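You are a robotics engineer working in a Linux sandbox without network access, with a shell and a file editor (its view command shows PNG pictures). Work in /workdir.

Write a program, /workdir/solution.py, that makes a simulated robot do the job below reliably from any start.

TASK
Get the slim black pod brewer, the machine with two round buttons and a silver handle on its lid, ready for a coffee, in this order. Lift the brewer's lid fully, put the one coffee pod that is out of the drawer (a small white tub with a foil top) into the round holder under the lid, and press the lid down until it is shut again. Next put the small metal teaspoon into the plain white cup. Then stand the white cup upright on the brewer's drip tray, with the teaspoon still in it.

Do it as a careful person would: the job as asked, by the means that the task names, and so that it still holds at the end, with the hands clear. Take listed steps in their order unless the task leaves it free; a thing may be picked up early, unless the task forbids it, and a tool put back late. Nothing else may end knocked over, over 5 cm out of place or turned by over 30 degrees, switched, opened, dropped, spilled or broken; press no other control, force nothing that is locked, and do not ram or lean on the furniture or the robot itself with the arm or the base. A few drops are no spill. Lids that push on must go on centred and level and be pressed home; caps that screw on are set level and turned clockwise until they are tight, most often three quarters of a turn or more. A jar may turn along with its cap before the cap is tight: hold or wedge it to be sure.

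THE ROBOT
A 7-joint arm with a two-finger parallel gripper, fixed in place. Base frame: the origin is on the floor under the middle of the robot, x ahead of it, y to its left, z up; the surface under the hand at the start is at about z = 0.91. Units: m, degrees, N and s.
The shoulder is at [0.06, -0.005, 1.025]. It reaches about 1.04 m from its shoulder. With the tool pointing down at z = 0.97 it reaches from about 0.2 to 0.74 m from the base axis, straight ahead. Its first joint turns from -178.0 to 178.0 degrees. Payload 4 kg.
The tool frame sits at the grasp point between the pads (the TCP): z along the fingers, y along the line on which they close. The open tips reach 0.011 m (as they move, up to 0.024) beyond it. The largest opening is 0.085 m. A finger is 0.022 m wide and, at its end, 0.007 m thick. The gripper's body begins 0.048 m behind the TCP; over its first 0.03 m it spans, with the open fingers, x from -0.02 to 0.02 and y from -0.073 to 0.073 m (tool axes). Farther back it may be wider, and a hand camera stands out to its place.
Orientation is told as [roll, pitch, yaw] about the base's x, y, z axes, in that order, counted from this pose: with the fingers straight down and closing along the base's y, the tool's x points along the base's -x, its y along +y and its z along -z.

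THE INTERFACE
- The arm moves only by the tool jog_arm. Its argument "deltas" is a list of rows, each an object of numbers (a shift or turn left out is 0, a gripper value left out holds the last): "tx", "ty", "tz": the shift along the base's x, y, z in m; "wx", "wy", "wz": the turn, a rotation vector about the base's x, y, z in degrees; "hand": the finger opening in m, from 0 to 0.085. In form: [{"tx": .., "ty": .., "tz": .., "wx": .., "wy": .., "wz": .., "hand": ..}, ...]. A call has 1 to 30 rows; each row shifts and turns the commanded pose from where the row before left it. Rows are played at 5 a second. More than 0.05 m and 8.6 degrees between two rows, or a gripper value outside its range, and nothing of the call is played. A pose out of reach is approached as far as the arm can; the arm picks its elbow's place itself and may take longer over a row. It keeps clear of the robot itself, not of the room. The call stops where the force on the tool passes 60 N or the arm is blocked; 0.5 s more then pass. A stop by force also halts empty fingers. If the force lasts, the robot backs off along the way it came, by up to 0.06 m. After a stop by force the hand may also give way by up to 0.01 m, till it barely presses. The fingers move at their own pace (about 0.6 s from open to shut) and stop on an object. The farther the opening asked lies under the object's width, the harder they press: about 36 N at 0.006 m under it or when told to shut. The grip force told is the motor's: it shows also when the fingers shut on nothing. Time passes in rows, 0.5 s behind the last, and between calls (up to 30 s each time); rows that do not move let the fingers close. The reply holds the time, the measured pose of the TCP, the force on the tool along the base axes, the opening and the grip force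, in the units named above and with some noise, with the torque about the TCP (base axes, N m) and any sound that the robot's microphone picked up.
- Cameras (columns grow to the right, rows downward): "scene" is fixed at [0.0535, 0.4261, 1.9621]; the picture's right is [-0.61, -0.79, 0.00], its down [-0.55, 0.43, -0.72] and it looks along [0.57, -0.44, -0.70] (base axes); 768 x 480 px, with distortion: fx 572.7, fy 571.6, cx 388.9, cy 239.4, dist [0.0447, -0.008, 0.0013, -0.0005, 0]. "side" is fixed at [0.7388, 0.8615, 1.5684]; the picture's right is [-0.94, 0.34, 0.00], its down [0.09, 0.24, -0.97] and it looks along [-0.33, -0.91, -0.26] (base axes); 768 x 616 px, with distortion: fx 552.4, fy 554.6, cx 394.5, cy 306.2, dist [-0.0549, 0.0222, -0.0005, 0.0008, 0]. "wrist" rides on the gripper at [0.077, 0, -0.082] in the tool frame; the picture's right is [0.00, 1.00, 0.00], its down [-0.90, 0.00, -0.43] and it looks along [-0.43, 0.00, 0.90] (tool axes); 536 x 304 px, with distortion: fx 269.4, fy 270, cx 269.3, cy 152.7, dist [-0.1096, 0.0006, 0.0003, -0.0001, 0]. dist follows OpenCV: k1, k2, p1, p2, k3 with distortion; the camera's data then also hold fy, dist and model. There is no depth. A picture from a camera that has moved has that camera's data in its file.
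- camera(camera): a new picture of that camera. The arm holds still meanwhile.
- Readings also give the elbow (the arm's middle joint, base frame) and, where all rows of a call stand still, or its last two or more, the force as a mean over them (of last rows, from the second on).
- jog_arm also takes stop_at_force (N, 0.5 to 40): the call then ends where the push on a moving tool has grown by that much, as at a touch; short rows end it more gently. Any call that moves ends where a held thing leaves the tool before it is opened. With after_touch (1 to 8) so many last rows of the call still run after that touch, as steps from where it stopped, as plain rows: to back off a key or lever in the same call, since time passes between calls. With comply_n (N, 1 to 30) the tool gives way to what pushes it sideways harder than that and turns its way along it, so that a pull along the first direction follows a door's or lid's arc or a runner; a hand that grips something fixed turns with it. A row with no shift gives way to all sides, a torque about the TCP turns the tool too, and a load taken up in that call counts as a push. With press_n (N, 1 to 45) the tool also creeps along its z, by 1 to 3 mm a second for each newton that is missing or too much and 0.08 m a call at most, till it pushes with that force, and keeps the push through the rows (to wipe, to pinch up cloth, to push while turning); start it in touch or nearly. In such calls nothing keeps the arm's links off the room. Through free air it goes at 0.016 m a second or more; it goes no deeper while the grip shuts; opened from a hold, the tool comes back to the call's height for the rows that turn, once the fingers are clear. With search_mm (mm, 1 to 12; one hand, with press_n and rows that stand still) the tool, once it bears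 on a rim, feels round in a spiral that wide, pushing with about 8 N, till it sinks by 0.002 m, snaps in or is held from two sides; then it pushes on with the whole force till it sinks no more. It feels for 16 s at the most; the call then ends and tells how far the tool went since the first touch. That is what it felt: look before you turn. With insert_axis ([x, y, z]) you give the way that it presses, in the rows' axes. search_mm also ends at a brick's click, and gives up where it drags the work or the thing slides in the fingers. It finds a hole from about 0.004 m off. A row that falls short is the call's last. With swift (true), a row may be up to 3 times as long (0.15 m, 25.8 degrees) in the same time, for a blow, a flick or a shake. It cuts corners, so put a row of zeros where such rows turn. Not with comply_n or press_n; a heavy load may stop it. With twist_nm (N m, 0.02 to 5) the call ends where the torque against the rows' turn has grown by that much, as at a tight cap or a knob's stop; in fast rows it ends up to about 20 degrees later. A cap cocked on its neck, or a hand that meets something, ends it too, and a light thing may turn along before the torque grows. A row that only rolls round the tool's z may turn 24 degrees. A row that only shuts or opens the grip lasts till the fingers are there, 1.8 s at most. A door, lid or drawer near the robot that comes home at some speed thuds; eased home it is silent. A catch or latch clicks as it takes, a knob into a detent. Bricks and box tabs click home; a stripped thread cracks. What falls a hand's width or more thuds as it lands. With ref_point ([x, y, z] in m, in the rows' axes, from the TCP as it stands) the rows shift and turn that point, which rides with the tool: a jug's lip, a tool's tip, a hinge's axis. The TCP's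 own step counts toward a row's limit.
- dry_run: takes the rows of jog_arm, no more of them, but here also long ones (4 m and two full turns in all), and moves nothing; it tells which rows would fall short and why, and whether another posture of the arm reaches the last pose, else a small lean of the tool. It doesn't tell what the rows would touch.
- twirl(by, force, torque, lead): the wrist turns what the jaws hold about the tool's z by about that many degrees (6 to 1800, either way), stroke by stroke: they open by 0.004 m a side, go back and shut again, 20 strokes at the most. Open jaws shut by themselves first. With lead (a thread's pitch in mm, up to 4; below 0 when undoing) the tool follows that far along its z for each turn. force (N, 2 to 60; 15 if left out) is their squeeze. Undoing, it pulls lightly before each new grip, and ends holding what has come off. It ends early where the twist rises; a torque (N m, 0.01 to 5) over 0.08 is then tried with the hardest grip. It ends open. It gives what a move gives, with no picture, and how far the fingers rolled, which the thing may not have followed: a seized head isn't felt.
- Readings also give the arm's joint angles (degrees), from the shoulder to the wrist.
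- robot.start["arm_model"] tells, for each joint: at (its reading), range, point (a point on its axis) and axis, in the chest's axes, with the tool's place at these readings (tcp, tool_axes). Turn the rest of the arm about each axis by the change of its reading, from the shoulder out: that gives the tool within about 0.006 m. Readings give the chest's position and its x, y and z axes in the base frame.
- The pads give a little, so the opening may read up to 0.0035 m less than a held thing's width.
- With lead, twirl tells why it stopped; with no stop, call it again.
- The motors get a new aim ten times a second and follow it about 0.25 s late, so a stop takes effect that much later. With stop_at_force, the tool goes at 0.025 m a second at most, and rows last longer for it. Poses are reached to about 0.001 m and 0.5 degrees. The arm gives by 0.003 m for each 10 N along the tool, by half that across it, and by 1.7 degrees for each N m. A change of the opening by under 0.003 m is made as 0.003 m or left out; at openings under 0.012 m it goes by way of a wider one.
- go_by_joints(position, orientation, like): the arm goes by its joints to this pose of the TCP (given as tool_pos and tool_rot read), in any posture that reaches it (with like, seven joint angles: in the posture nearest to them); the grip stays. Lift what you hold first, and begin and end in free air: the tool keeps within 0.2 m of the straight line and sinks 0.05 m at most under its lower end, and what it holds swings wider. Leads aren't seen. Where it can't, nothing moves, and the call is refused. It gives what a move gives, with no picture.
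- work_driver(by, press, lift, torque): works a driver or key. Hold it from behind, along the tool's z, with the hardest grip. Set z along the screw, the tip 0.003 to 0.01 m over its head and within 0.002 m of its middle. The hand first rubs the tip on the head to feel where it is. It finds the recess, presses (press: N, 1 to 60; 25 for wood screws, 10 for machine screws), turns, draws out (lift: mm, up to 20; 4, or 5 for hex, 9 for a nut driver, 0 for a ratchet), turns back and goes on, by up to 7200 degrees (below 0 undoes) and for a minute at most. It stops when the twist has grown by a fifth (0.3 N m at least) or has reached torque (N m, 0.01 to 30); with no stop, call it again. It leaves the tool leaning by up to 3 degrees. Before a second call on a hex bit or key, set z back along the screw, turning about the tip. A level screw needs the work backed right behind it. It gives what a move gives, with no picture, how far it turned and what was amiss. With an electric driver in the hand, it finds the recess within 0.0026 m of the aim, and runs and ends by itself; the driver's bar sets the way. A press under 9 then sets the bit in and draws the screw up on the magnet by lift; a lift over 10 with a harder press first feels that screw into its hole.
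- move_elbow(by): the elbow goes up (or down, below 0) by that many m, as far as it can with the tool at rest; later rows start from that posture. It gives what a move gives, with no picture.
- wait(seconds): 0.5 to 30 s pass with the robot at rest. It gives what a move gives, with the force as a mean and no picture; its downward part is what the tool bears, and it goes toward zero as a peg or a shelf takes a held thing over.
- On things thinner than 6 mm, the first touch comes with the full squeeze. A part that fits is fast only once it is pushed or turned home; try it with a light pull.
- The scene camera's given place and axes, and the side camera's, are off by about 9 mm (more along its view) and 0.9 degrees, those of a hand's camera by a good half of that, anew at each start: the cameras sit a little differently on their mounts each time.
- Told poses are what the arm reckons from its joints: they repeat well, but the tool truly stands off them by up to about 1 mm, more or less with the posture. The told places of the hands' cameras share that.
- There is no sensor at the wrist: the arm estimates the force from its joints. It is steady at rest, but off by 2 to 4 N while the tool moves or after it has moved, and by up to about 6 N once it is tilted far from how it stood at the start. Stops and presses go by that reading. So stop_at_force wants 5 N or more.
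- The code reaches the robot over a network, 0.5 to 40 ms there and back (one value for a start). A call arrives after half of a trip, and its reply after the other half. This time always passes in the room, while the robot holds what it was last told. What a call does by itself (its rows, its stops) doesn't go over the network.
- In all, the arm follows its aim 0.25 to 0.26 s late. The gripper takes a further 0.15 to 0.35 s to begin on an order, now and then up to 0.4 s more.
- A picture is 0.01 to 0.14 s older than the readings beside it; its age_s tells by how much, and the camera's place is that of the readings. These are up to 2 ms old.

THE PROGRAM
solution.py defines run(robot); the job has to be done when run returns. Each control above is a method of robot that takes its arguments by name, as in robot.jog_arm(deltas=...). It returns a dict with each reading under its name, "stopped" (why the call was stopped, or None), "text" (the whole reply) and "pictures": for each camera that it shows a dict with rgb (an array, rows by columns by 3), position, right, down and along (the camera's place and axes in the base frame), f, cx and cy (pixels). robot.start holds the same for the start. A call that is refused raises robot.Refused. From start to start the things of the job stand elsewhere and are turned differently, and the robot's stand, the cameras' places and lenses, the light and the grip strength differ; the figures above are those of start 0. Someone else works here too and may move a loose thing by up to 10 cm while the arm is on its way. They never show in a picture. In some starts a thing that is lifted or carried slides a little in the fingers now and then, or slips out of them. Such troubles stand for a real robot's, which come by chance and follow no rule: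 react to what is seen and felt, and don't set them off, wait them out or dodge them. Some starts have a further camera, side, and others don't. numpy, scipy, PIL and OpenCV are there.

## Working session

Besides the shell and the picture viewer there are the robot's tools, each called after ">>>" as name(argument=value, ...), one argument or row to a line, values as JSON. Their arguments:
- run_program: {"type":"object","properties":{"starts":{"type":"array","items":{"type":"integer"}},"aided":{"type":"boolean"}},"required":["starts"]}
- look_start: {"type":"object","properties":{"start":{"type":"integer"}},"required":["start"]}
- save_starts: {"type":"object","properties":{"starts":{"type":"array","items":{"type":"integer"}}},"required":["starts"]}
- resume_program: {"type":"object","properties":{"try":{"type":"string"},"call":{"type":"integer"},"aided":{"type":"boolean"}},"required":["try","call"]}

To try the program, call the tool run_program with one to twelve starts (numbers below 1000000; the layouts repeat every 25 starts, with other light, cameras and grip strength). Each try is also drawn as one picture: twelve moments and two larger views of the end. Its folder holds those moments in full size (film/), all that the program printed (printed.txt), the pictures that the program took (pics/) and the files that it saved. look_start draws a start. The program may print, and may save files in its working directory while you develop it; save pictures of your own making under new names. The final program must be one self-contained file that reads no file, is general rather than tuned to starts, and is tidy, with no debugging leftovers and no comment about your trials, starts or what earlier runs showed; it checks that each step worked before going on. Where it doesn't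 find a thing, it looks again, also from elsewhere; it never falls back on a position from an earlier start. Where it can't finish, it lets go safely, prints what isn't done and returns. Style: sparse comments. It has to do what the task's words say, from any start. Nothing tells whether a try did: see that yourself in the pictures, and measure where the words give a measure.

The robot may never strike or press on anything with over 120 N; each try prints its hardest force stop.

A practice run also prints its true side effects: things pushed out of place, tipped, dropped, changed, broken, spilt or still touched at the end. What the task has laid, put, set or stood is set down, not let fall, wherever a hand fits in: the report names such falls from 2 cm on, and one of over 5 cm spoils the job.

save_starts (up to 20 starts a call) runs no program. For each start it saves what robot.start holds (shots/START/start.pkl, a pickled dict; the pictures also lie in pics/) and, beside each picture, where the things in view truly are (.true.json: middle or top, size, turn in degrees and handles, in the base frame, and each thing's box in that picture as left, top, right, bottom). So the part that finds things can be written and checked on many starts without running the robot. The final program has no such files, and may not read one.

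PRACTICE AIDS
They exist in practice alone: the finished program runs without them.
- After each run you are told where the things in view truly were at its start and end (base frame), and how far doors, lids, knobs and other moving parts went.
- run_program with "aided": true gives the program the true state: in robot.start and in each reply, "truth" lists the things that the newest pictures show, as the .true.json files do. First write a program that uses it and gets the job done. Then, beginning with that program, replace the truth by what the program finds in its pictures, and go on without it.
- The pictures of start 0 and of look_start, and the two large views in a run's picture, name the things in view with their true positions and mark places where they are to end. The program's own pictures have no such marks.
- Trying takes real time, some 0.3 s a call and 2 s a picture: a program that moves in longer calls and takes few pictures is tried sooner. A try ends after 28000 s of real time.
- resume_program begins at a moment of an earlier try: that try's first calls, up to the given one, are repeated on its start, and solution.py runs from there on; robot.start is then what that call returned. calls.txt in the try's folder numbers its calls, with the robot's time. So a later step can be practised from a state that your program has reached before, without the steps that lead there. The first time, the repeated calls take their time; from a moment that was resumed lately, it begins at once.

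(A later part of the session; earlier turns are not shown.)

```bash
cd /workdir && cat build.sh && wc -l src/*.py && cat src/a_core.py
```

```text
#!/bin/sh
cd /workdir/src; python - "$@" <<'P'
import sys
parts=[open(f).read().strip('\n') for f in ['a_core.py','b_vision.py','c_job.py']+sys.argv[1:]]
open('../solution.py','w').write('\n\n\n'.join(parts)+'\n')
P
python -m pyflakes ../solution.py 2>/dev/null; python -c "import sys;sys.path.insert(0,'/workdir');import solution"
  441 src/a_core.py
  358 src/b_vision.py
  159 src/c_aided.py
  609 src/c_job.py
   62 src/d_log.py
   57 src/e_hook.py
 1686 total
"""Gets the pod brewer ready: lid up, pod in, lid shut, teaspoon into the cup, cup onto the tray."""
import warnings
from collections import namedtuple
from contextlib import suppress
from copy import copy
from functools import partial
from itertools import combinations, product

import cv2
import numpy as np
from scipy import ndimage, optimize
from scipy.spatial.transform import Rotation

warnings.filterwarnings("ignore", "Gimbal lock")

UP = np.array([0.0, 0.0, 1.0])
TOOL_DOWN = np.diag([-1.0, 1.0, -1.0])
OPEN = 0.085

# Brewer frame: origin under its middle, x out of its front, z up.
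PIVOT = np.array([-0.005, 0.0, 0.284])
HOLDER = np.array([0.065, 0.0, 0.252])
TRAY = np.array([0.068, 0.0, 0.0165])
LID_OPEN = 80.0
LID_ANYWHERE = (0, 20, 40, 60, LID_OPEN)
STAND_TOP = 1.005
STAND_HEIGHT = 0.085
STAND = (-0.135, 0.215, -0.06, 0.185)

# Space round the brewer that the arm stays out of: x, y and z ranges, and the radius of rounded corners.
KEEP_OUT = [
    (*STAND, -0.3, 0.0),
    (-0.2, 0.5, -0.5, 0.2, -0.5, -STAND_HEIGHT),
    (0.2, 0.25, 0.0, 0.12, -0.1, -0.04),
    (-0.6, 0.05, 0.24, 1.5, -0.5, -0.06),
    (-0.6, 0.08, 0.48, 1.5, -0.5, 0.15),
    (-0.6, -0.15, -1.0, 1.5, -0.5, 1.2),
    (-0.2, 0.07, -0.6, 0.21, 0.585, 1.2),
    (-0.2, 0.0, 0.12, 0.16, 0.555, 0.6),
    (-0.2, -0.09, 0.12, 0.16, 0.39, 0.6),
    (-0.2, 0.086, -0.4, -0.081, -0.1, 0.26, 0.045),
    (0.09, 0.36, -0.4, -0.165, -0.1, 0.17),
]

Pose = namedtuple("Pose", "p R")
Solid = namedtuple("Solid", "centre R half corner")
Shape = namedtuple("Shape", "name rim shoulder foot height")
Tub = namedtuple("Tub", "shape top axis")
Spoon = namedtuple("Spoon", "end along")
POD = Shape("pod", 0.0254, 0.0231, 0.0179, 0.0433)
CUP = Shape("cup", 0.038, 0.038, 0.0296, 0.095)
SPOON_LENGTH = 0.135
SPOON_BALANCE = 0.02


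class Failed(Exception):
    pass


class HemmedIn(Failed):
    pass


def first(pair):
    return pair[0]


def unit(v):
    return np.asarray(v, float) / np.linalg.norm(v, axis=-1, keepdims=True)


def grid(*axes):
    return np.stack(np.meshgrid(*axes, indexing="ij"), -1).reshape(-1, len(axes))


def turn(vector):
    return Rotation.from_rotvec(vector).as_matrix()


def turn_of(R):
    return Rotation.from_matrix(R).as_rotvec()


def level(azimuth):
    return np.stack([np.cos(np.radians(azimuth)), np.sin(np.radians(azimuth)), 0.0 * azimuth], -1)


def azimuth_of(v):
    return np.degrees(np.arctan2(v[1], v[0]))


def hand(azimuth, pitch, camera_up=True):
    """Tool axes of a hand that comes from this azimuth and points down by this pitch."""
    c, s = np.cos(np.radians(pitch)), np.sin(np.radians(pitch))
    z = -level(azimuth) * c - UP * s
    x = (UP * c - level(azimuth) * s) * (1 if camera_up else -1)
    return np.column_stack([x, np.cross(z, x), z])


def axes_along(z, x=UP):
    """Axes with this z and their x toward this direction, as far as it can be."""
    y = np.cross(z, x)
    y = unit(y if np.linalg.norm(y) > 0.01 else np.cross(z, [1, 0, 0]))
    return np.column_stack([np.cross(y, z), y, z])


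def tip_reach(opening):
    return 0.024 - 0.057 + np.sqrt(0.057 ** 2 - (opening / 2 - 0.005) ** 2)


def shifted(pose, by):
    return Pose(pose.p + by, pose.R)


def backed(pose, by):
    return shifted(pose, -by * pose.R[:, 2])


def between(way, step, degrees):
    """The poses along a way, in steps of at most this size, without the first."""
    poses = []
    for a, b in zip(way, way[1:]):
        spin = turn_of(b.R @ a.R.T)
        n = int(np.ceil(max(np.linalg.norm(b.p - a.p) / step, np.degrees(np.linalg.norm(spin)) / degrees, 1)))
        poses += [Pose(a.p + (b.p - a.p) * k / n, turn(spin * k / n) @ a.R) for k in range(1, n + 1)]
    return poses


def sampled(way):
    return way[:1] + between(way, 0.02, 10)


def carried(tool, frame, goal):
    """The tool's pose once it has brought what it holds from this frame to the goal."""
    R = goal.R @ frame.R.T
    return Pose(goal.p + R @ (tool.p - frame.p), R @ tool.R)


class Brewer:
    def __init__(self, origin, facing, lid=0.0):
        self.origin, self.facing, self.lid = np.array(origin, float), facing, lid
        self.R = turn(UP * np.radians(facing))

    def at(self, *local):
        return self.origin + np.array(local if len(local) == 3 else local[0], float) @ self.R.T

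    def local(self, points):
        return (points - self.origin) @ self.R

    def moved(self, by):
        """The brewer shifted by x, y and z, turned, and with its lid lifted further."""
        return Brewer(self.origin + by[:3], self.facing + by[3], self.lid + by[4])

    def ground(self, x, y):
        """Points of the tray, the stand or the cart at these places."""
        on_stand = (x > STAND[0]) & (x < STAND[1]) & (y > STAND[2]) & (y < STAND[3])
        on_tray = (abs(x) < 0.125) & (abs(y) < 0.056)
        return self.at(np.stack([x, y, np.where(on_tray, TRAY[2], np.where(on_stand, 0, -STAND_HEIGHT))], -1))

    def lid_axes(self, angle=None):
        return self.R @ turn([0, -np.radians(self.lid if angle is None else angle), 0])

    def on_lid(self, points, angle=None):
        """Places of points that ride on the lid, given from its hinge."""
        return self.at(PIVOT) + np.asarray(points, float) @ self.lid_axes(angle).T

    def hand(self, azimuth, pitch, camera_up=True):
        return hand(self.facing + azimuth, pitch, camera_up)

    def box(self, x0, x1, y0, y1, z0, z1, corner=0.0):
        low, high = np.array([[x0, y0, z0], [x1, y1, z1]])
        return Solid(self.at((low + high) / 2), self.R, (high - low) / 2, corner)

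    def body(self):
        return [self.box(-0.133, 0.133, -0.058, 0.058, 0, TRAY[2]),
                self.box(-0.133, 0.003, -0.058, 0.058, 0, 0.2),
                self.box(-0.133, 0.02, -0.058, 0.058, 0.185, 0.255),
                self.box(-0.127, -0.03, -0.048, 0.048, 0.2, 0.29, 0.048),
                self.box(0.011, 0.119, -0.054, 0.054, 0.196, 0.252, 0.054),
                self.box(0.017, 0.113, -0.048, 0.048, 0.188, 0.2, 0.048),
                self.box(0.053, 0.077, -0.012, 0.012, 0.165, 0.19, 0.012)]

    def lid_solids(self, angle):
        parts = [((0.07, 0, -0.0175), (0.06, 0.06, 0.015), 0.06),
                 ((0.015, 0, -0.0175), (0.025, 0.045, 0.015), 0),
                 ((0.138, 0, -0.024), (0.015, 0.025, 0.004), 0)]
        return [Solid(self.on_lid(centre, angle), self.lid_axes(angle), np.array(half), corner)
                for centre, half, corner in parts]


def cylinder(centre, radius, height, axis=UP):
    return Solid(np.array(centre), axes_along(axis), np.array([radius, radius, height / 2]), radius)


def tub_solid(tub, margin=0.0):
    shape = tub.shape
    return cylinder(tub.top - tub.axis * shape.height / 2, shape.rim + margin, shape.height + 2 * margin, tub.axis)


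def distance(points, solid):
    def from_corner(a, b):
        return np.hypot(np.maximum(a, 0), np.maximum(b, 0)) + np.minimum(np.maximum(a, b), 0)

    d = np.abs((points - solid.centre) @ solid.R) - solid.half
    return from_corner(from_corner(d[..., 0] + solid.corner, d[..., 1] + solid.corner) - solid.corner, d[..., 2])


def hand_balls(opening):
    """Balls (x, y, z, radius in tool axes) that fill the hand."""
    pad, tip = opening / 2 + 0.004, tip_reach(opening)
    knuckle = 0.045 + 0.12 * opening
    balls = [(0, 0, -0.07, 0.022), (0, 0, -0.105, 0.038), (-0.046, 0, -0.098, 0.02),
             (0.055, 0, -0.11, 0.014), (0.06, 0, -0.15, 0.022)]
    balls += [(0, 0, z, 0.046) for z in (-0.145, -0.185, -0.225, -0.265, -0.31)]
    for side in (-1, 1):
        balls += [(0, side * (pad + 0.004), tip - 0.028, 0.012), (0, side * (pad + 0.012), tip - 0.05, 0.018),
                  (0, side * knuckle, -0.062, 0.018), (0, side * (knuckle - 0.012), -0.085, 0.019),
                  (0, side * (0.0555 + 0.08 * opening), -0.063 - 0.28 * opening, 0.012),
                  (0.06, side * 0.027, -0.15, 0.022), (0.082, side * 0.009, -0.094, 0.016)]
        balls += [(x, side * pad, tip - 0.006, 0.006) for x in (-0.005, 0.005)]
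    return np.array(balls)


def gaps(poses, balls, solids):
    """How far balls that ride on the tool stay from each solid (rows) at each pose (columns)."""
    p, R = np.array([pose.p for pose in poses]), np.array([pose.R for pose in poses])
    points = p[:, None] + np.einsum("nij,kj->nki", R, balls[:, :3])
    return np.array([(distance(points, solid) - balls[:, 3]).min(1) for solid in solids])


def keeps_off(poses, balls, solids, room):
    """Whether a path gains this much room from the solids as it leaves its ends."""
    gap = gaps(poses, balls, solids)
    travel = np.cumsum([0] + [np.linalg.norm(b.p - a.p) for a, b in zip(poses, poses[1:])])
    at_ends = np.minimum(gap[:, :1] + 0.1 * travel, gap[:, -1:] + 0.1 * (travel[-1] - travel))
    return (gap > np.minimum(at_ends - 0.003, room)).all()


def way_out(pose, balls, solids):
    """Straight moves that take the hand from this pose into free air."""
    way = [pose]
    headings = [unit(d) for d in grid(*[(-1, 0, 1)] * 3) @ [-pose.R[:, 2], pose.R[:, 1], pose.R[:, 0]] if d.any()]
    for _ in range(4):
        now = gaps(way[-1:], balls, solids)
        best = (np.maximum(0.04 - now, 0).sum() - 0.004, None)
        for heading in headings:
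            path = [shifted(way[-1], step * heading) for step in (0.01, 0.02, 0.03, 0.04)]
            gap = gaps(path, balls, solids)
            if (gap > np.minimum(now - 0.001, 0.02)).all():
                best = min(best, (np.maximum(0.04 - gap[:, -1], 0).sum(), path[-1]), key=first)
        if best[1] is None:
            break
        way.append(best[1])
    return way


def euler(a, b, c):
    return Rotation.from_euler("ZYZ", np.column_stack([a, b, c]), degrees=True).as_matrix()


def euler_angles(R):
    """Both sets of z-y-z angles of these turns."""
    angles = np.degrees([np.arctan2(R[:, 1, 2], R[:, 0, 2]), np.arccos(np.clip(R[:, 2, 2], -1, 1)),
                         np.arctan2(R[:, 2, 1], -R[:, 2, 0])]).T
    return angles, (angles * [1, -1, 1] + [360, 180, 360]) % 360 - 180


class Linkage:
    """The arm as a ball shoulder, a hinged elbow and a ball wrist."""
    FLANGE = np.diag([-1.0, -1.0, 1.0])

    def __init__(self, start):
        model = start["arm_model"]
        points = np.array(model["point"])
        self.shoulder = np.array([points[0, 0], points[0, 1], points[1, 2]]) + start["chest position"]
        self.upper, self.fore, self.wrist = np.linalg.norm(np.diff([*points[1::2], model["tcp"]], axis=0), axis=1)
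        self.low, self.high = np.array(model["range"]).T
        self.mast = [cylinder((-0.09, 0.145, 1.1), 0.03, 0.8), cylinder((-0.07, 0.12, 1.53), 0.09, 0.12)]

    def forward(self, q):
        """Tool poses, and points along the upper arm and forearm."""
        upper = euler(q[:, 0], q[:, 1], -q[:, 2])
        fore = upper @ turn(np.outer(np.radians(q[:, 3]), [0, 1, 0]))
        tool = fore @ euler(-q[:, 4], q[:, 5], -q[:, 6]) @ self.FLANGE
        elbow = self.shoulder + self.upper * upper[:, :, 2]
        wrist = elbow + self.fore * fore[:, :, 2]
        links = [a + (b - a) * f for a, b in ((self.shoulder, elbow), (elbow, wrist)) for f in (0.25, 0.5, 0.75, 1)]
        return [Pose(*pose) for pose in zip(wrist + self.wrist * tool[:, :, 2], tool)], np.stack(links, 1)

    def link_gaps(self, q, solids):
        links = self.forward(q)[1]
        return np.min([distance(links, solid).min(1) for solid in solids + self.mast], 0) - 0.06

    def room(self, q):
        return np.minimum(q - self.low, self.high - q)

    def inverse(self, poses, swivel):
        """Joint paths through these poses, one for each branch, with the elbow this far from upright."""
        p, R = np.array([pose.p for pose in poses]), np.array([pose.R for pose in poses])
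        reach = p - self.wrist * R[:, :, 2] - self.shoulder
        span = np.linalg.norm(reach, axis=1, keepdims=True)
        if span.max() > self.upper + self.fore - 0.01 or span.min() < 0.2:
            return []
        axis = reach / span
        high = unit(UP - axis[:, 2:] * axis)
        out = np.cos(np.radians(swivel)) * high + np.sin(np.radians(swivel)) * np.cross(high, axis)
        along = (self.upper ** 2 - self.fore ** 2 + span ** 2) / (2 * span)
        elbow = along * axis + np.sqrt(self.upper ** 2 - along ** 2) * out
        z, fore = unit(elbow), unit(reach - elbow)
        y = unit(np.cross(z, fore))
        upper = np.stack([np.cross(y, z), y, z], -1)
        rest = np.stack([np.cross(y, fore), y, fore], 1) @ R @ self.FLANGE
        bend = np.degrees(np.arccos((z * fore).sum(1)))
        return [np.unwrap(np.column_stack([a * [1, 1, -1], bend, b * [-1, 1, -1]]), period=360, axis=0)
                for a in euler_angles(upper) for b in euler_angles(rest)]

    def posture(self, poses, now, solids):
        """The best joint angles from which to follow these poses, with their cost."""
        best = (np.inf, None)
        for swivel in (15, 0, 30, -15, 45, -30, -45):
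            for q in self.inverse(poses, swivel):
                room = self.room(q)
                room[1:, [0, 2]] = 90
                if room.min() < 2 or abs(q[0, [0, 2]]).max() > 140:
                    continue
                cost = (0.002 * abs(q[0] - now).sum() + 0.006 * abs(swivel - 10) + 0.003 * abs(q[0, 2])
                        + 0.04 * np.maximum(20 - room.min(0), 0).sum() + 0.5 * (q[0, 5] < 0))
                if cost < best[0] and self.link_gaps(q, solids).min() > 0.025:
                    best = (cost, q[0])
        return best

    def carries_on(self, poses, now, solids):
        """Whether the arm can follow these poses from where it is without a change of posture."""
        paths = [q for swivel in range(-60, 61, 15) for q in self.inverse(poses, swivel)]
        q = min(paths, key=lambda q: abs(q[0] - now)[[1, 3, 4, 5, 6]].max(), default=None)
        return (q is not None and abs(q[0] - now)[[1, 3, 4, 5, 6]].max() < 15 and abs(q[:, 5]).min() > 15
                and self.room(q)[1:, [1, 3, 4, 5, 6]].min() > 4 and self.link_gaps(q, solids).min() > 0.03)

    def route(self, start, goal, balls, solids):
        """Joint angles to pass from start to goal, which keep the tool's way short and clear of the solids."""
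        random = np.random.default_rng(0)
        link_room = min(0.015, self.link_gaps(start[None], solids)[0] - 0.005)
        for attempt in range(8):
            share = np.linspace(0, 1, int(abs(goal - start).max() / 45) + 2 + (attempt + 1) // 2)[:, None]

            def path(bends, steps):
                corners = start + share * (goal - start) + np.sin(np.pi * share * [1, 2]) @ bends.reshape(2, 7)
                return np.vstack([*np.linspace(corners[:-1], corners[1:], steps, False, axis=1), goal])

            def strain(bends):
                q = path(bends, 4)
                poses = self.forward(q)[0]
                travel = np.diff([pose.p for pose in poses], axis=0) * np.sqrt(len(q))
                lacks = [5 * (0.06 - gaps(poses, balls, solids)), 8 * (0.04 - self.link_gaps(q, solids)),
                         0.02 * (10 - self.room(q))]
                return np.concatenate([0.003 * bends, travel.ravel(), *(np.maximum(x, 0).ravel() for x in lacks)])

            bends = optimize.least_squares(strain, random.normal(0, 1 + 4 * attempt, 14), ftol=0.01, max_nfev=15).x
            q = path(bends, 12)
            if (keeps_off(self.forward(q)[0], balls, solids, 0.025) and self.room(q[1:]).min() > 0
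                    and self.link_gaps(q, solids).min() > link_room):
                return path(bends, 1)[1:]
        raise Failed("the arm has no free way")


class Arm:
    def __init__(self, robot):
        self.robot, self.state, self.asked = robot, robot.start, OPEN
        self.linkage = Linkage(robot.start)

    @property
    def pose(self):
        R = Rotation.from_euler("xyz", self.state["tool_rot"], degrees=True).as_matrix()
        return Pose(np.array(self.state["tool_pos"]), R @ TOOL_DOWN)

    @property
    def joints(self):
        return np.array(self.state["joint angles"])

    @property
    def opening(self):
        return float(np.clip(self.state["grip_width"], 0, OPEN))

    def jog(self, way, step, **options):
        poses = [self.pose] + between([self.pose, *way], step, 7)
        rows = [dict(zip(("tx", "ty", "tz", "wx", "wy", "wz"),
                         map(float, (*(b.p - a.p), *np.degrees(turn_of(b.R @ a.R.T))))))
                for a, b in zip(poses, poses[1:])]
        for k in range(0, len(rows), 30):
            self.state = self.robot.jog_arm(deltas=rows[k:k + 30], **options)
            if self.state["stopped"]:
                return

    def follow(self, *way, step=0.025):
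        """Moves the tool in straight lines."""
        self.jog(way, step)
        off = np.linalg.norm(self.pose.p - way[-1].p), np.linalg.norm(turn_of(self.pose.R @ way[-1].R.T))
        if self.state["stopped"] or off[0] > 0.006 or off[1] > 0.07:
            raise Failed(self.state["stopped"] or "the arm fell short")

    def feel(self, goal, force=8):
        """Creeps toward the goal until the tool touches something."""
        self.jog([goal], max(0.002, np.linalg.norm(goal.p - self.pose.p) / 29), stop_at_force=force)

    def grip(self, opening):
        if opening != self.asked:
            self.asked = opening
            self.state = self.robot.jog_arm(deltas=[{"hand": float(opening)}])

    def holds(self):
        return self.opening > self.asked + 0.0015 and self.state["grasp_force"] > 2

    def swing(self, pose, goal, balls, solids):
        """Goes to a pose through free air by the joints."""
        stops = self.linkage.route(self.joints, goal, balls, solids)
        for q, stop in zip(stops, self.linkage.forward(stops)[0][:-1] + [pose]):
            angles = Rotation.from_matrix(stop.R @ TOOL_DOWN).as_euler("xyz", degrees=True)
            self.state = self.robot.go_by_joints(position=stop.p.tolist(), orientation=angles.tolist(), like=q.tolist())
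            if self.state["stopped"]:
                raise Failed(self.state["stopped"])

    def reach(self, way, solids):
        """Goes to the start of a way, in a posture in which the arm can follow the rest of it."""
        balls = hand_balls(self.opening)
        if (keeps_off(sampled([self.pose, way[0]]), balls, solids, 0.015)
                and self.linkage.carries_on(sampled([self.pose] + way), self.joints, solids)):
            return self.follow(way[0], step=0.035)
        for entry in (way_out(way[0], balls, solids)[::-1], way[:1]):
            goal = self.linkage.posture(sampled(entry + way[1:]), self.joints, solids)[1]
            if goal is not None:
                break
        else:
            raise Failed("it is out of reach")
        leave = way_out(self.pose, balls, solids)
        if leave[1:]:
            self.jog(leave[1:], 0.03)
        self.swing(entry[0], goal, balls, solids)
        if entry[1:]:
            self.follow(*entry[1:], step=0.03)
```

```bash
cd /workdir && cat src/b_vision.py
```

```text
class View:
    """One picture, with the geometry of its camera."""

    def __init__(self, picture):
        self.axes = np.array([picture["right"], picture["down"], picture["along"]], float)
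        self.place = np.array(picture["position"], float)
        self.focal = np.array([picture["f"], picture.get("fy", picture["f"])])
        self.centre = np.array([picture["cx"], picture["cy"]])
        self.dist = picture.get("dist", [0.0] * 5)
        rgb = np.asarray(picture["rgb"], np.float32)
        grey = rgb.max(2)
        self.brown = np.clip(((rgb[..., 0] - rgb[..., 2]) / (grey + 30) - 0.25) / 0.15, 0, 1)
        self.grey = grey / max(float(np.percentile(grey, 97)), 60.0)
        self.hidden = np.zeros(grey.shape, np.uint8)
        self.blurred = {}

    def remounted(self, error):
        """The same picture, its camera shifted and turned on its mount."""
        view = copy(self)
        view.place = self.place + error[:3] @ self.axes
        view.axes = turn(-error[3:]) @ self.axes
        return view

    def without(self, *shapes):
        """The same picture with the outlines of these sets of points blanked out."""
        view = copy(self)
        view.hidden, view.blurred = self.hidden.copy(), {}
        for points in shapes:
            points = points[(points - self.place) @ self.axes[2] > 0.01]
            if len(points) > 2:
                cv2.fillConvexPoly(view.hidden, cv2.convexHull(self.pixels(points).round().astype(np.int32)), 1)
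        return view

    def pixels(self, points):
        p = (points - self.place) @ self.axes.T
        depth = np.maximum(p[..., 2], 1e-3)
        x, y = np.clip(p[..., 0] / depth, -9, 9), np.clip(p[..., 1] / depth, -9, 9)
        k1, k2, p1, p2, k3 = self.dist
        r = np.minimum(x * x + y * y, 2.0)
        gain = 1 + r * (k1 + r * (k2 + r * k3)) + 2 * p1 * y + 2 * p2 * x
        pixels = np.stack([x * gain + p2 * r, y * gain + p1 * r], -1) * self.focal + self.centre
        return np.where(p[..., 2:] > 0.01, pixels, -99.0)

    def read(self, pixels, blur=0.7):
        """Brightness at these pixels; NaN where they are hidden or outside the picture."""
        if blur not in self.blurred:
            self.blurred[blur] = np.where(self.hidden, np.nan, cv2.GaussianBlur(self.grey, (0, 0), blur))
        return ndimage.map_coordinates(self.blurred[blur], [pixels[..., 1], pixels[..., 0]], order=1, cval=np.nan)

    def at(self, points):
        return self.read(self.pixels(points))

    def span(self, length, point):
        return self.focal[0] * length / np.linalg.norm(point - self.place)

    def trace(self, edges):
        """Pixels of edges, and unit steps across them toward their dark side."""
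        at, dark, along = self.pixels(edges)
        across = (along - at)[..., ::-1] * [1, -1]
        across *= np.sign((across * (dark - at)).sum(-1, keepdims=True))
        return at, across / (np.linalg.norm(across, axis=-1, keepdims=True) + 1e-9)

    def drop(self, at, across, width):
        return self.read(at - width * across, 0.6 * width) - self.read(at + width * across, 0.6 * width)

    def match(self, edges, width=1.5):
        """From -1 to 1, how well the picture shows each of these edge points."""
        drop = self.drop(*self.trace(edges), width)
        return drop / (abs(drop) + 0.1)


def average(values, least=0.6):
    """The mean along the last axis; unseen values count as zero only where under this share was seen."""
    return np.nansum(values, -1) / np.maximum(np.isfinite(values).sum(-1), least * values.shape[-1])


def settle(model, guess, spread, reaches=(5, 4, 3, 2)):
    """Parameters at which the (view, edges) pairs of a model lie on the edges in their pictures."""
    x = guess = np.array(guess, float)
    for reach in reaches:
        marks = []
        for view, edges in model(x):
            at, across = view.trace(edges)
            steps = np.linspace(-reach, reach, 10 * reach + 1)
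            drops = np.nan_to_num(view.drop(at + steps[:, None, None] * across, across, 1.2))
            best = drops.argmax(0)
            sure = (drops.max(0) > 0.04) & (abs(steps[best]) < reach)
            marks.append((at + steps[best, None] * across, across * sure[:, None]))

        def misfit(trial):
            gaps = [((view.pixels(edges[0]) - at) * across).sum(1)
                    for (view, edges), (at, across) in zip(model(trial), marks)]
            return np.concatenate(gaps + [(trial - guess) / spread])

        x = optimize.least_squares(misfit, x, x_scale=spread, loss="soft_l1", f_scale=0.7, max_nfev=6).x
    return x


def edges_of(points, dark, along):
    """Edge points, each with a neighbour on its dark side and one along the edge."""
    return np.stack([points, points + 0.001 * dark, points + 0.001 * along])


def segment(a, b, dark, n):
    return edges_of(np.linspace(a, b, n + 2)[1:-1], np.array(dark), unit(np.subtract(b, a)))


def arc(centre, radius, start, stop, n, outward=1):
    angles = np.radians(np.linspace(start, stop, 2 * n + 1)[1::2])
    radial = np.column_stack([np.cos(angles), np.sin(angles), 0 * angles])
    return edges_of(centre + radius * radial, outward * radial, np.cross(UP, radial))


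def pad_edges(opening):
    """Outlines of the grey finger plates that face the hand camera, in tool axes."""
    edges, x = [], 0.0117
    tip = tip_reach(opening) - 0.0051 + 0.014 * opening
    for side in (-1, 1):
        inner, outer, back = side * (opening / 2 + 0.0008), side * (opening / 2 + 0.0058), tip - 0.0337
        edges += [segment((x, inner, back), (x, inner, tip), (0, -side, 0), 8 if opening > 0.01 else 0),
                  segment((x, outer, back), (x, outer, tip), (0, side, 0), 8),
                  segment((x, inner, tip), (x, outer, tip), (0, 0, 1), 4),
                  segment((x, inner, back), (x, outer, back), (0, 0, -1), 4)]
    return np.concatenate(edges, 1)


def finger_shapes(tool, opening):
    tip, half = tip_reach(opening), opening / 2
    boxes = [box for side in (-1, 1) for box in (
        grid((-0.012, 0.013), side * np.array([half - 0.001, half + 0.009]), (tip - 0.04, tip - 0.002)),
        grid((-0.012, 0.013), side * np.array([half, half + 0.018]), (tip - 0.05, tip - 0.022)),
        grid((-0.016, 0.018), side * np.array([half, half + 0.035]), (-0.07, tip - 0.04)))]
    return [tool.p + box @ tool.R.T for box in boxes]


def cylinder_shape(solid):
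    rim = arc(0, 1, 0, 360, 16)[0]
    return solid.centre + np.vstack([rim + UP, rim - UP]) * solid.half @ solid.R.T


BUTTONS = np.array([[0.0748, -0.022, -0.0015], [0.0748, 0.022, -0.0015]])
LID_TOP = np.concatenate([arc(BUTTONS[0], 0.0107, 0, 360, 14), arc(BUTTONS[1], 0.0107, 0, 360, 14),
                          segment((0.1505, -0.022, -0.02), (0.1505, 0.022, -0.02), (-1, 0, 0), 10),
                          segment((0.137, -0.0252, -0.022), (0.15, -0.0252, -0.022), (0, -1, 0), 4),
                          segment((0.137, 0.0252, -0.022), (0.15, 0.0252, -0.022), (0, 1, 0), 4)], 1)
LID_UNDER = arc(np.array([0.07, 0, -0.032]), 0.0555, -120, 120, 32, -1)
FUNNEL = arc(HOLDER + 0.002 * UP, 0.039, -70, 70, 16, -1)
FOIL = arc(np.zeros(3), 0.0245, 0, 360, 24)


def sees_lid_top(brewer, view):
    return brewer.lid_axes()[:, 2] @ (view.place - brewer.on_lid(BUTTONS[0])) > 0


def brewer_edges(brewer, top):
    return brewer.on_lid(LID_TOP) if top else np.concatenate([brewer.on_lid(LID_UNDER), brewer.at(FUNNEL)], 1)


def brewer_fit(brewer, view, width=1.5):
    return average(view.match(brewer_edges(brewer, sees_lid_top(brewer, view)), width))


def refit_brewer(brewer, view, spread, reaches=(5, 4, 3, 2)):
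    """The brewer moved onto its picture, within this spread of x, y, z, turn and lid angle."""
    top = sees_lid_top(brewer, view)
    return brewer.moved(settle(lambda x: [(view, brewer_edges(brewer.moved(x), top))], np.zeros(5), spread, reaches))


def track_brewer(brewer, view):
    """The brewer near where it is expected, with its fit."""
    shifts = grid(*[np.linspace(-0.024, 0.024, 17)] * 2, [0], [0], [0])
    edges = brewer_edges(brewer, sees_lid_top(brewer, view))
    rough = brewer.moved(shifts[average(view.match(edges[:, None] + shifts[:, None, :3], 3)).argmax()])
    found = [refit_brewer(guess, view, (0.004, 0.004, 0.0003, 1, 3)) for guess in (brewer, rough)]
    return max(((brewer_fit(b, view), b) for b in found), key=first)


def spot_brewer(view, floor):
    """The shut brewer that faces the robot, known by two bright rings and a silver tab on its black lid; or None."""
    cell = 0.002
    xs, ys = np.arange(-0.1, 1.1, cell), np.arange(-0.9, 0.9, cell)
    plane = grid(xs, ys, [floor + PIVOT[2] + BUTTONS[0, 2]]).reshape(len(xs), len(ys), 3)
    top = np.log(np.nan_to_num(view.at(plane), nan=1) + 0.05).astype(np.float32)
    radius = cell * np.hypot(*np.mgrid[-13:14, -13:14])
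    disc = (radius < 0.011).astype(np.float32)
    around = cv2.dilate(cv2.blur(top, (3, 3)), ((radius > 0.017) & (radius < 0.026)).astype(np.uint8))
    inside = cv2.filter2D(top, -1, disc / disc.sum())
    rings = np.argwhere((inside == ndimage.maximum_filter(inside, 9)) & (inside > around) & (around < np.log(0.5)))
    best = (0.3, None)
    for a, b in combinations(plane[tuple(rings.T)], 2):
        if abs(np.linalg.norm(b - a) - 0.044) < 0.009:
            front = np.cross(UP, b - a)
            facing = azimuth_of(front if front @ a < 0 else -front)
            guess = Brewer((a + b) / 2 - turn(UP * np.radians(facing)) @ (PIVOT + BUTTONS.mean(0)), facing)
            brewer = refit_brewer(guess, view, (0.02, 0.02, 0.0005, 6, 0.001))
            fit = view.match(brewer.on_lid(LID_TOP))
            score = min(average(fit[:14]), average(fit[14:28]), average(abs(fit[28:])))
            best = max(best, (score, brewer), key=first)
    return best[1]


def pad_shift(shots):
    """Roughly how far the hand camera is off its told place, from (view, tool pose, opening) shots of the fingers."""
    shifts = grid(*[np.arange(-0.012, 0.0121, 0.0012)] * 2, np.arange(-0.021, 0.0211, 0.003))
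    fits = [view.match((tool.p + pad_edges(opening) @ tool.R.T)[:, None] - (shifts @ view.axes)[:, None], 2.5)
            for view, tool, opening in shots]
    return np.append(shifts[average(np.hstack(fits)).argmax()], np.zeros(3))


def calibrate(shots, mount, brewer):
    """The hand camera's error on its mount and the brewer's place, fitted together to these shots."""
    clear = [view.without(*finger_shapes(tool, opening)) for view, tool, opening in shots]
    pads = [(view, tool.p + pad_edges(opening) @ tool.R.T) for view, tool, opening in shots]

    def model(x):
        lid = brewer.moved(np.append(x[6:], 0)).on_lid(LID_TOP)
        return [(view.remounted(x[:6]), edges) for view, edges in pads + [(view, lid) for view in clear]]

    x = settle(model, np.append(mount, np.zeros(4)), [0.005] * 3 + [0.008] * 3 + [0.01, 0.01, 0.002, 3], (6, 5, 4, 3, 2))
    return x[:6], brewer.moved(np.append(x[6:], 0))


def tub_edges(tub, eye):
    """The outline of a tub, or of many at once, as seen from this place."""
    shape, top, axis = tub.shape, tub.top[..., None, :], tub.axis[..., None, :]
    taper = (shape.shoulder - shape.foot) / shape.height
    sight = eye - top + axis * shape.height / 2
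    above = (sight * axis).sum(-1, keepdims=True)
    distance = np.linalg.norm(sight - above * axis, axis=-1, keepdims=True) + 1e-9
    near = (sight - above * axis) / distance
    side = np.cross(axis, near)
    graze = np.arccos(np.clip(((shape.shoulder + shape.foot) / 2 + above * taper) / distance, -0.9, 0.9))
    flip = np.pi * (above < 0)

    def ring(angle, depth, radius):
        radial = near * np.cos(angle) + side * np.sin(angle)
        return top - depth * axis + radius * radial, radial

    rim = ring(np.pi + flip + np.radians(np.linspace(-90, 90, 13))[:, None], 0, shape.rim)
    foot = ring(flip + np.radians(np.linspace(-65, 65, 7))[:, None], shape.height, shape.foot)
    depth = shape.height * np.tile(np.linspace(0.35, 0.85, 5), 2)[:, None]
    walls = ring(graze * np.repeat([-1, 1], 5)[:, None], depth, shape.shoulder - taper * depth)
    return np.concatenate([edges_of(*rim, np.cross(axis, rim[1])), edges_of(*foot, np.cross(axis, foot[1])),
                           edges_of(*walls, axis + taper * walls[1])], -2)


def foil_fit(pod, view, outline):
    """Positive where the pod's foil would be in sight and the picture shows its brown print there."""
    spokes = 0.75 * (outline[..., :13, :] - pod.top[..., None, :])
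    pixels = view.pixels(pod.top[..., None, :] + np.concatenate([spokes, -spokes], -2))
    brown = ndimage.map_coordinates(view.brown, [pixels[..., 1], pixels[..., 0]], order=1).mean(-1)
    in_sight = np.clip(4 * (pod.axis * unit(view.place - pod.top)).sum(-1), 0, 1)
    return (0.6 * in_sight * (np.minimum(brown, 0.4) - 0.25))[..., None]


def tub_fit(tub, views, blur=0.0):
    """How well the pictures show a tub that is white inside its outline and darker around it."""
    fits = []
    for view in views:
        edges = tub_edges(tub, view.place)
        inside = view.at(0.75 * edges[0] + 0.25 * edges[0].mean(-2, keepdims=True))
        width = np.clip(round(2 * view.span(blur, tub.top.reshape(-1, 3).mean(0))) / 2, 1.5, 7)
        fit = view.match(edges, width) - np.clip(1.5 - 4 * inside, 0, 1)
        fits.append(fit + (foil_fit(tub, view, edges[0]) if tub.shape is POD else 0))
    return average(np.concatenate(fits, -1), 0.7 / np.sqrt(len(views)))


def lying_axes(shape, headings):
    return unit(level(headings) + (shape.shoulder - shape.foot) / shape.height * UP)


def tubs_on(shape, ground, axes):
    """Trial tubs that rest at these places with these axes."""
    heights = np.where(abs(axes[:, 2:]) > 0.99, shape.height, shape.shoulder + shape.foot) / 2
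    tops = ground[:, None] + heights * UP + axes * shape.height / 2
    return Tub(shape, tops.reshape(-1, 3), np.tile(axes, (len(ground), 1)))


def refit_tub(tub, views):
    standing = abs(tub.axis[2]) > 0.99

    def moved(x):
        axis = turn(UP * x[3]) @ tub.axis
        return Tub(tub.shape, tub.top + x[:3] + (axis - tub.axis) * tub.shape.height / 2, axis)

    return moved(settle(lambda x: [(view, tub_edges(moved(x), view.place)) for view in views], np.zeros(4),
                        [0.01, 0.01, 0.0005 if standing else 0.001, 0.2], (6, 4, 3, 2)))


def spot_tub(views, trials, step, *guesses):
    """Of these trial tubs, this far apart, and these guesses, the one that the pictures show best, with its fit."""
    shape, tops, axes = trials
    fits = np.concatenate([tub_fit(Tub(shape, tops[k:k + 5000], axes[k:k + 5000]), views, 0.8 * step)
                           for k in range(0, len(tops), 5000)])
    tubs = [refit_tub(tub, views) for tub in [Tub(shape, tops[k], axes[k]) for k in np.argsort(-fits)[:3]] + list(guesses)]
    return max(((tub_fit(tub, views), tub) for tub in tubs), key=first)


def seated_fit(view, brewer):
    """How well the picture shows the foil of a pod that sits level in the holder."""
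    centres = HOLDER + grid(*[np.linspace(-0.004, 0.004, 9)] * 2, (-0.006, -0.004))
    return average(view.match(brewer.at(FOIL[:, None] + centres[:, None]))).max()


def spot_spoon(views, brewer, height, ranges, azimuths=range(0, 360, 6)):
    """The best likeness of a spoon that lies at this height and weighs within these ranges, with its fit."""
    cell = 0.0015
    middle = np.array([ranges[0] + ranges[1], ranges[2] + ranges[3], 2 * height]) / 2
    half = int((np.hypot(ranges[1] - ranges[0], ranges[3] - ranges[2]) / 2 + 0.08) / cell)
    steps = cell * np.arange(-half, half + 1)
    plane = grid(steps, steps, [0]).reshape(len(steps), len(steps), 3)
    maps = [view.at(brewer.at(middle + plane + 0.004 * UP)) for view in views]

    def ahead(image, distance, axis=0):
        return np.roll(image, -round(distance / cell), axis)

    def stretch(image, start, stop):
        """Means over this stretch of the spoon's length, by the place of its middle."""
        n = round((stop - start) / cell)
        total, seen = (cv2.blur(part.astype(np.float32), (1, n)) for part in (np.nan_to_num(image), np.isfinite(image)))
        return ahead(total / np.maximum(seen, 0.7), (start + stop - SPOON_LENGTH) / 2)

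    def likeness(azimuth):
        spin = cv2.getRotationMatrix2D((half, half), -azimuth, 1)
        lines, bowls = [], []
        for top in (cv2.warpAffine(image, spin, image.shape, borderValue=np.nan) for image in maps):
            flanks = np.fmax(ahead(top, 0.009, 1), ahead(top, -0.009, 1))
            rise = np.max([ahead(top, d, 1) * (1 - 30 * abs(d)) for d in cell * np.arange(-3, 4)], 0) - flanks
            lines.append(np.clip(rise / 0.15, 0, 1) * (0.7 + 0.3 * np.clip((top - flanks) / 0.15, 0, 1)))
            bowls.append(np.clip((np.minimum(ahead(top, 0.0075, 1), ahead(top, -0.0075, 1)) - 0.15) / 0.25, 0, 1))
        line, bowl = (np.nansum(m, 0) / np.where(np.isnan(m).all(0), np.nan, np.isfinite(m).sum(0))
                      for m in map(np.array, (lines, bowls)))
        handle = np.minimum(stretch(line, 0, 0.047), stretch(line, 0.047, 0.094))
        fit = (0.3 * handle + 0.35 * stretch(line, 0, 0.094) + 0.35 * np.minimum(stretch(bowl, 0.1, 0.12), 2 * handle)
               - 0.12 * stretch(line, -0.015, 0) - 0.15 * stretch(bowl, 0.08, 0.094))
        points = middle + plane @ turn(UP * np.radians(azimuth)).T
        x, y, _ = np.moveaxis(points + SPOON_BALANCE * level(azimuth), -1, 0)
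        fit[(x < ranges[0]) | (x > ranges[1]) | (y < ranges[2]) | (y > ranges[3])] = -1
        return fit.max(), azimuth, tuple(points.reshape(-1, 3)[fit.argmax()])

    rough = max(map(likeness, azimuths))[1]
    fit, azimuth, centre = max(map(likeness, range(rough - 5, rough + 6)))
    along = level(brewer.facing + azimuth)
    return fit, Spoon(brewer.at(centre) - along * SPOON_LENGTH / 2, along)


def cup_contents(view, cup):
    """The share of the cup's mouth that shows sharp detail; an empty cup is smooth inside."""
    def ring(depth, radius):
        return [view.pixels(cup.top + arc(-depth * UP, radius, 0, 360, 40)[0]).round().astype(np.int32)]

    mouth = cv2.fillPoly(np.zeros_like(view.hidden), ring(0, CUP.rim), 1)
    for edge in (ring(0, CUP.rim - 0.001), ring(CUP.height - 0.004, CUP.foot - 0.002)):
        cv2.polylines(mouth, edge, True, 0, round(4 + view.span(0.005, cup.top)))
    mouth = (mouth > cv2.dilate(view.hidden, np.ones((7, 7), np.uint8))).astype(np.float32)
    fine, coarse = (cv2.GaussianBlur(mouth * np.log(view.grey + 0.4), (0, 0), blur)
                    / (cv2.GaussianBlur(mouth, (0, 0), blur) + 1e-6) for blur in (1, 2.2))
    return (mouth * abs(fine - coarse) > 0.04).sum() / max(cv2.contourArea(*ring(0, CUP.rim)), 1)
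```

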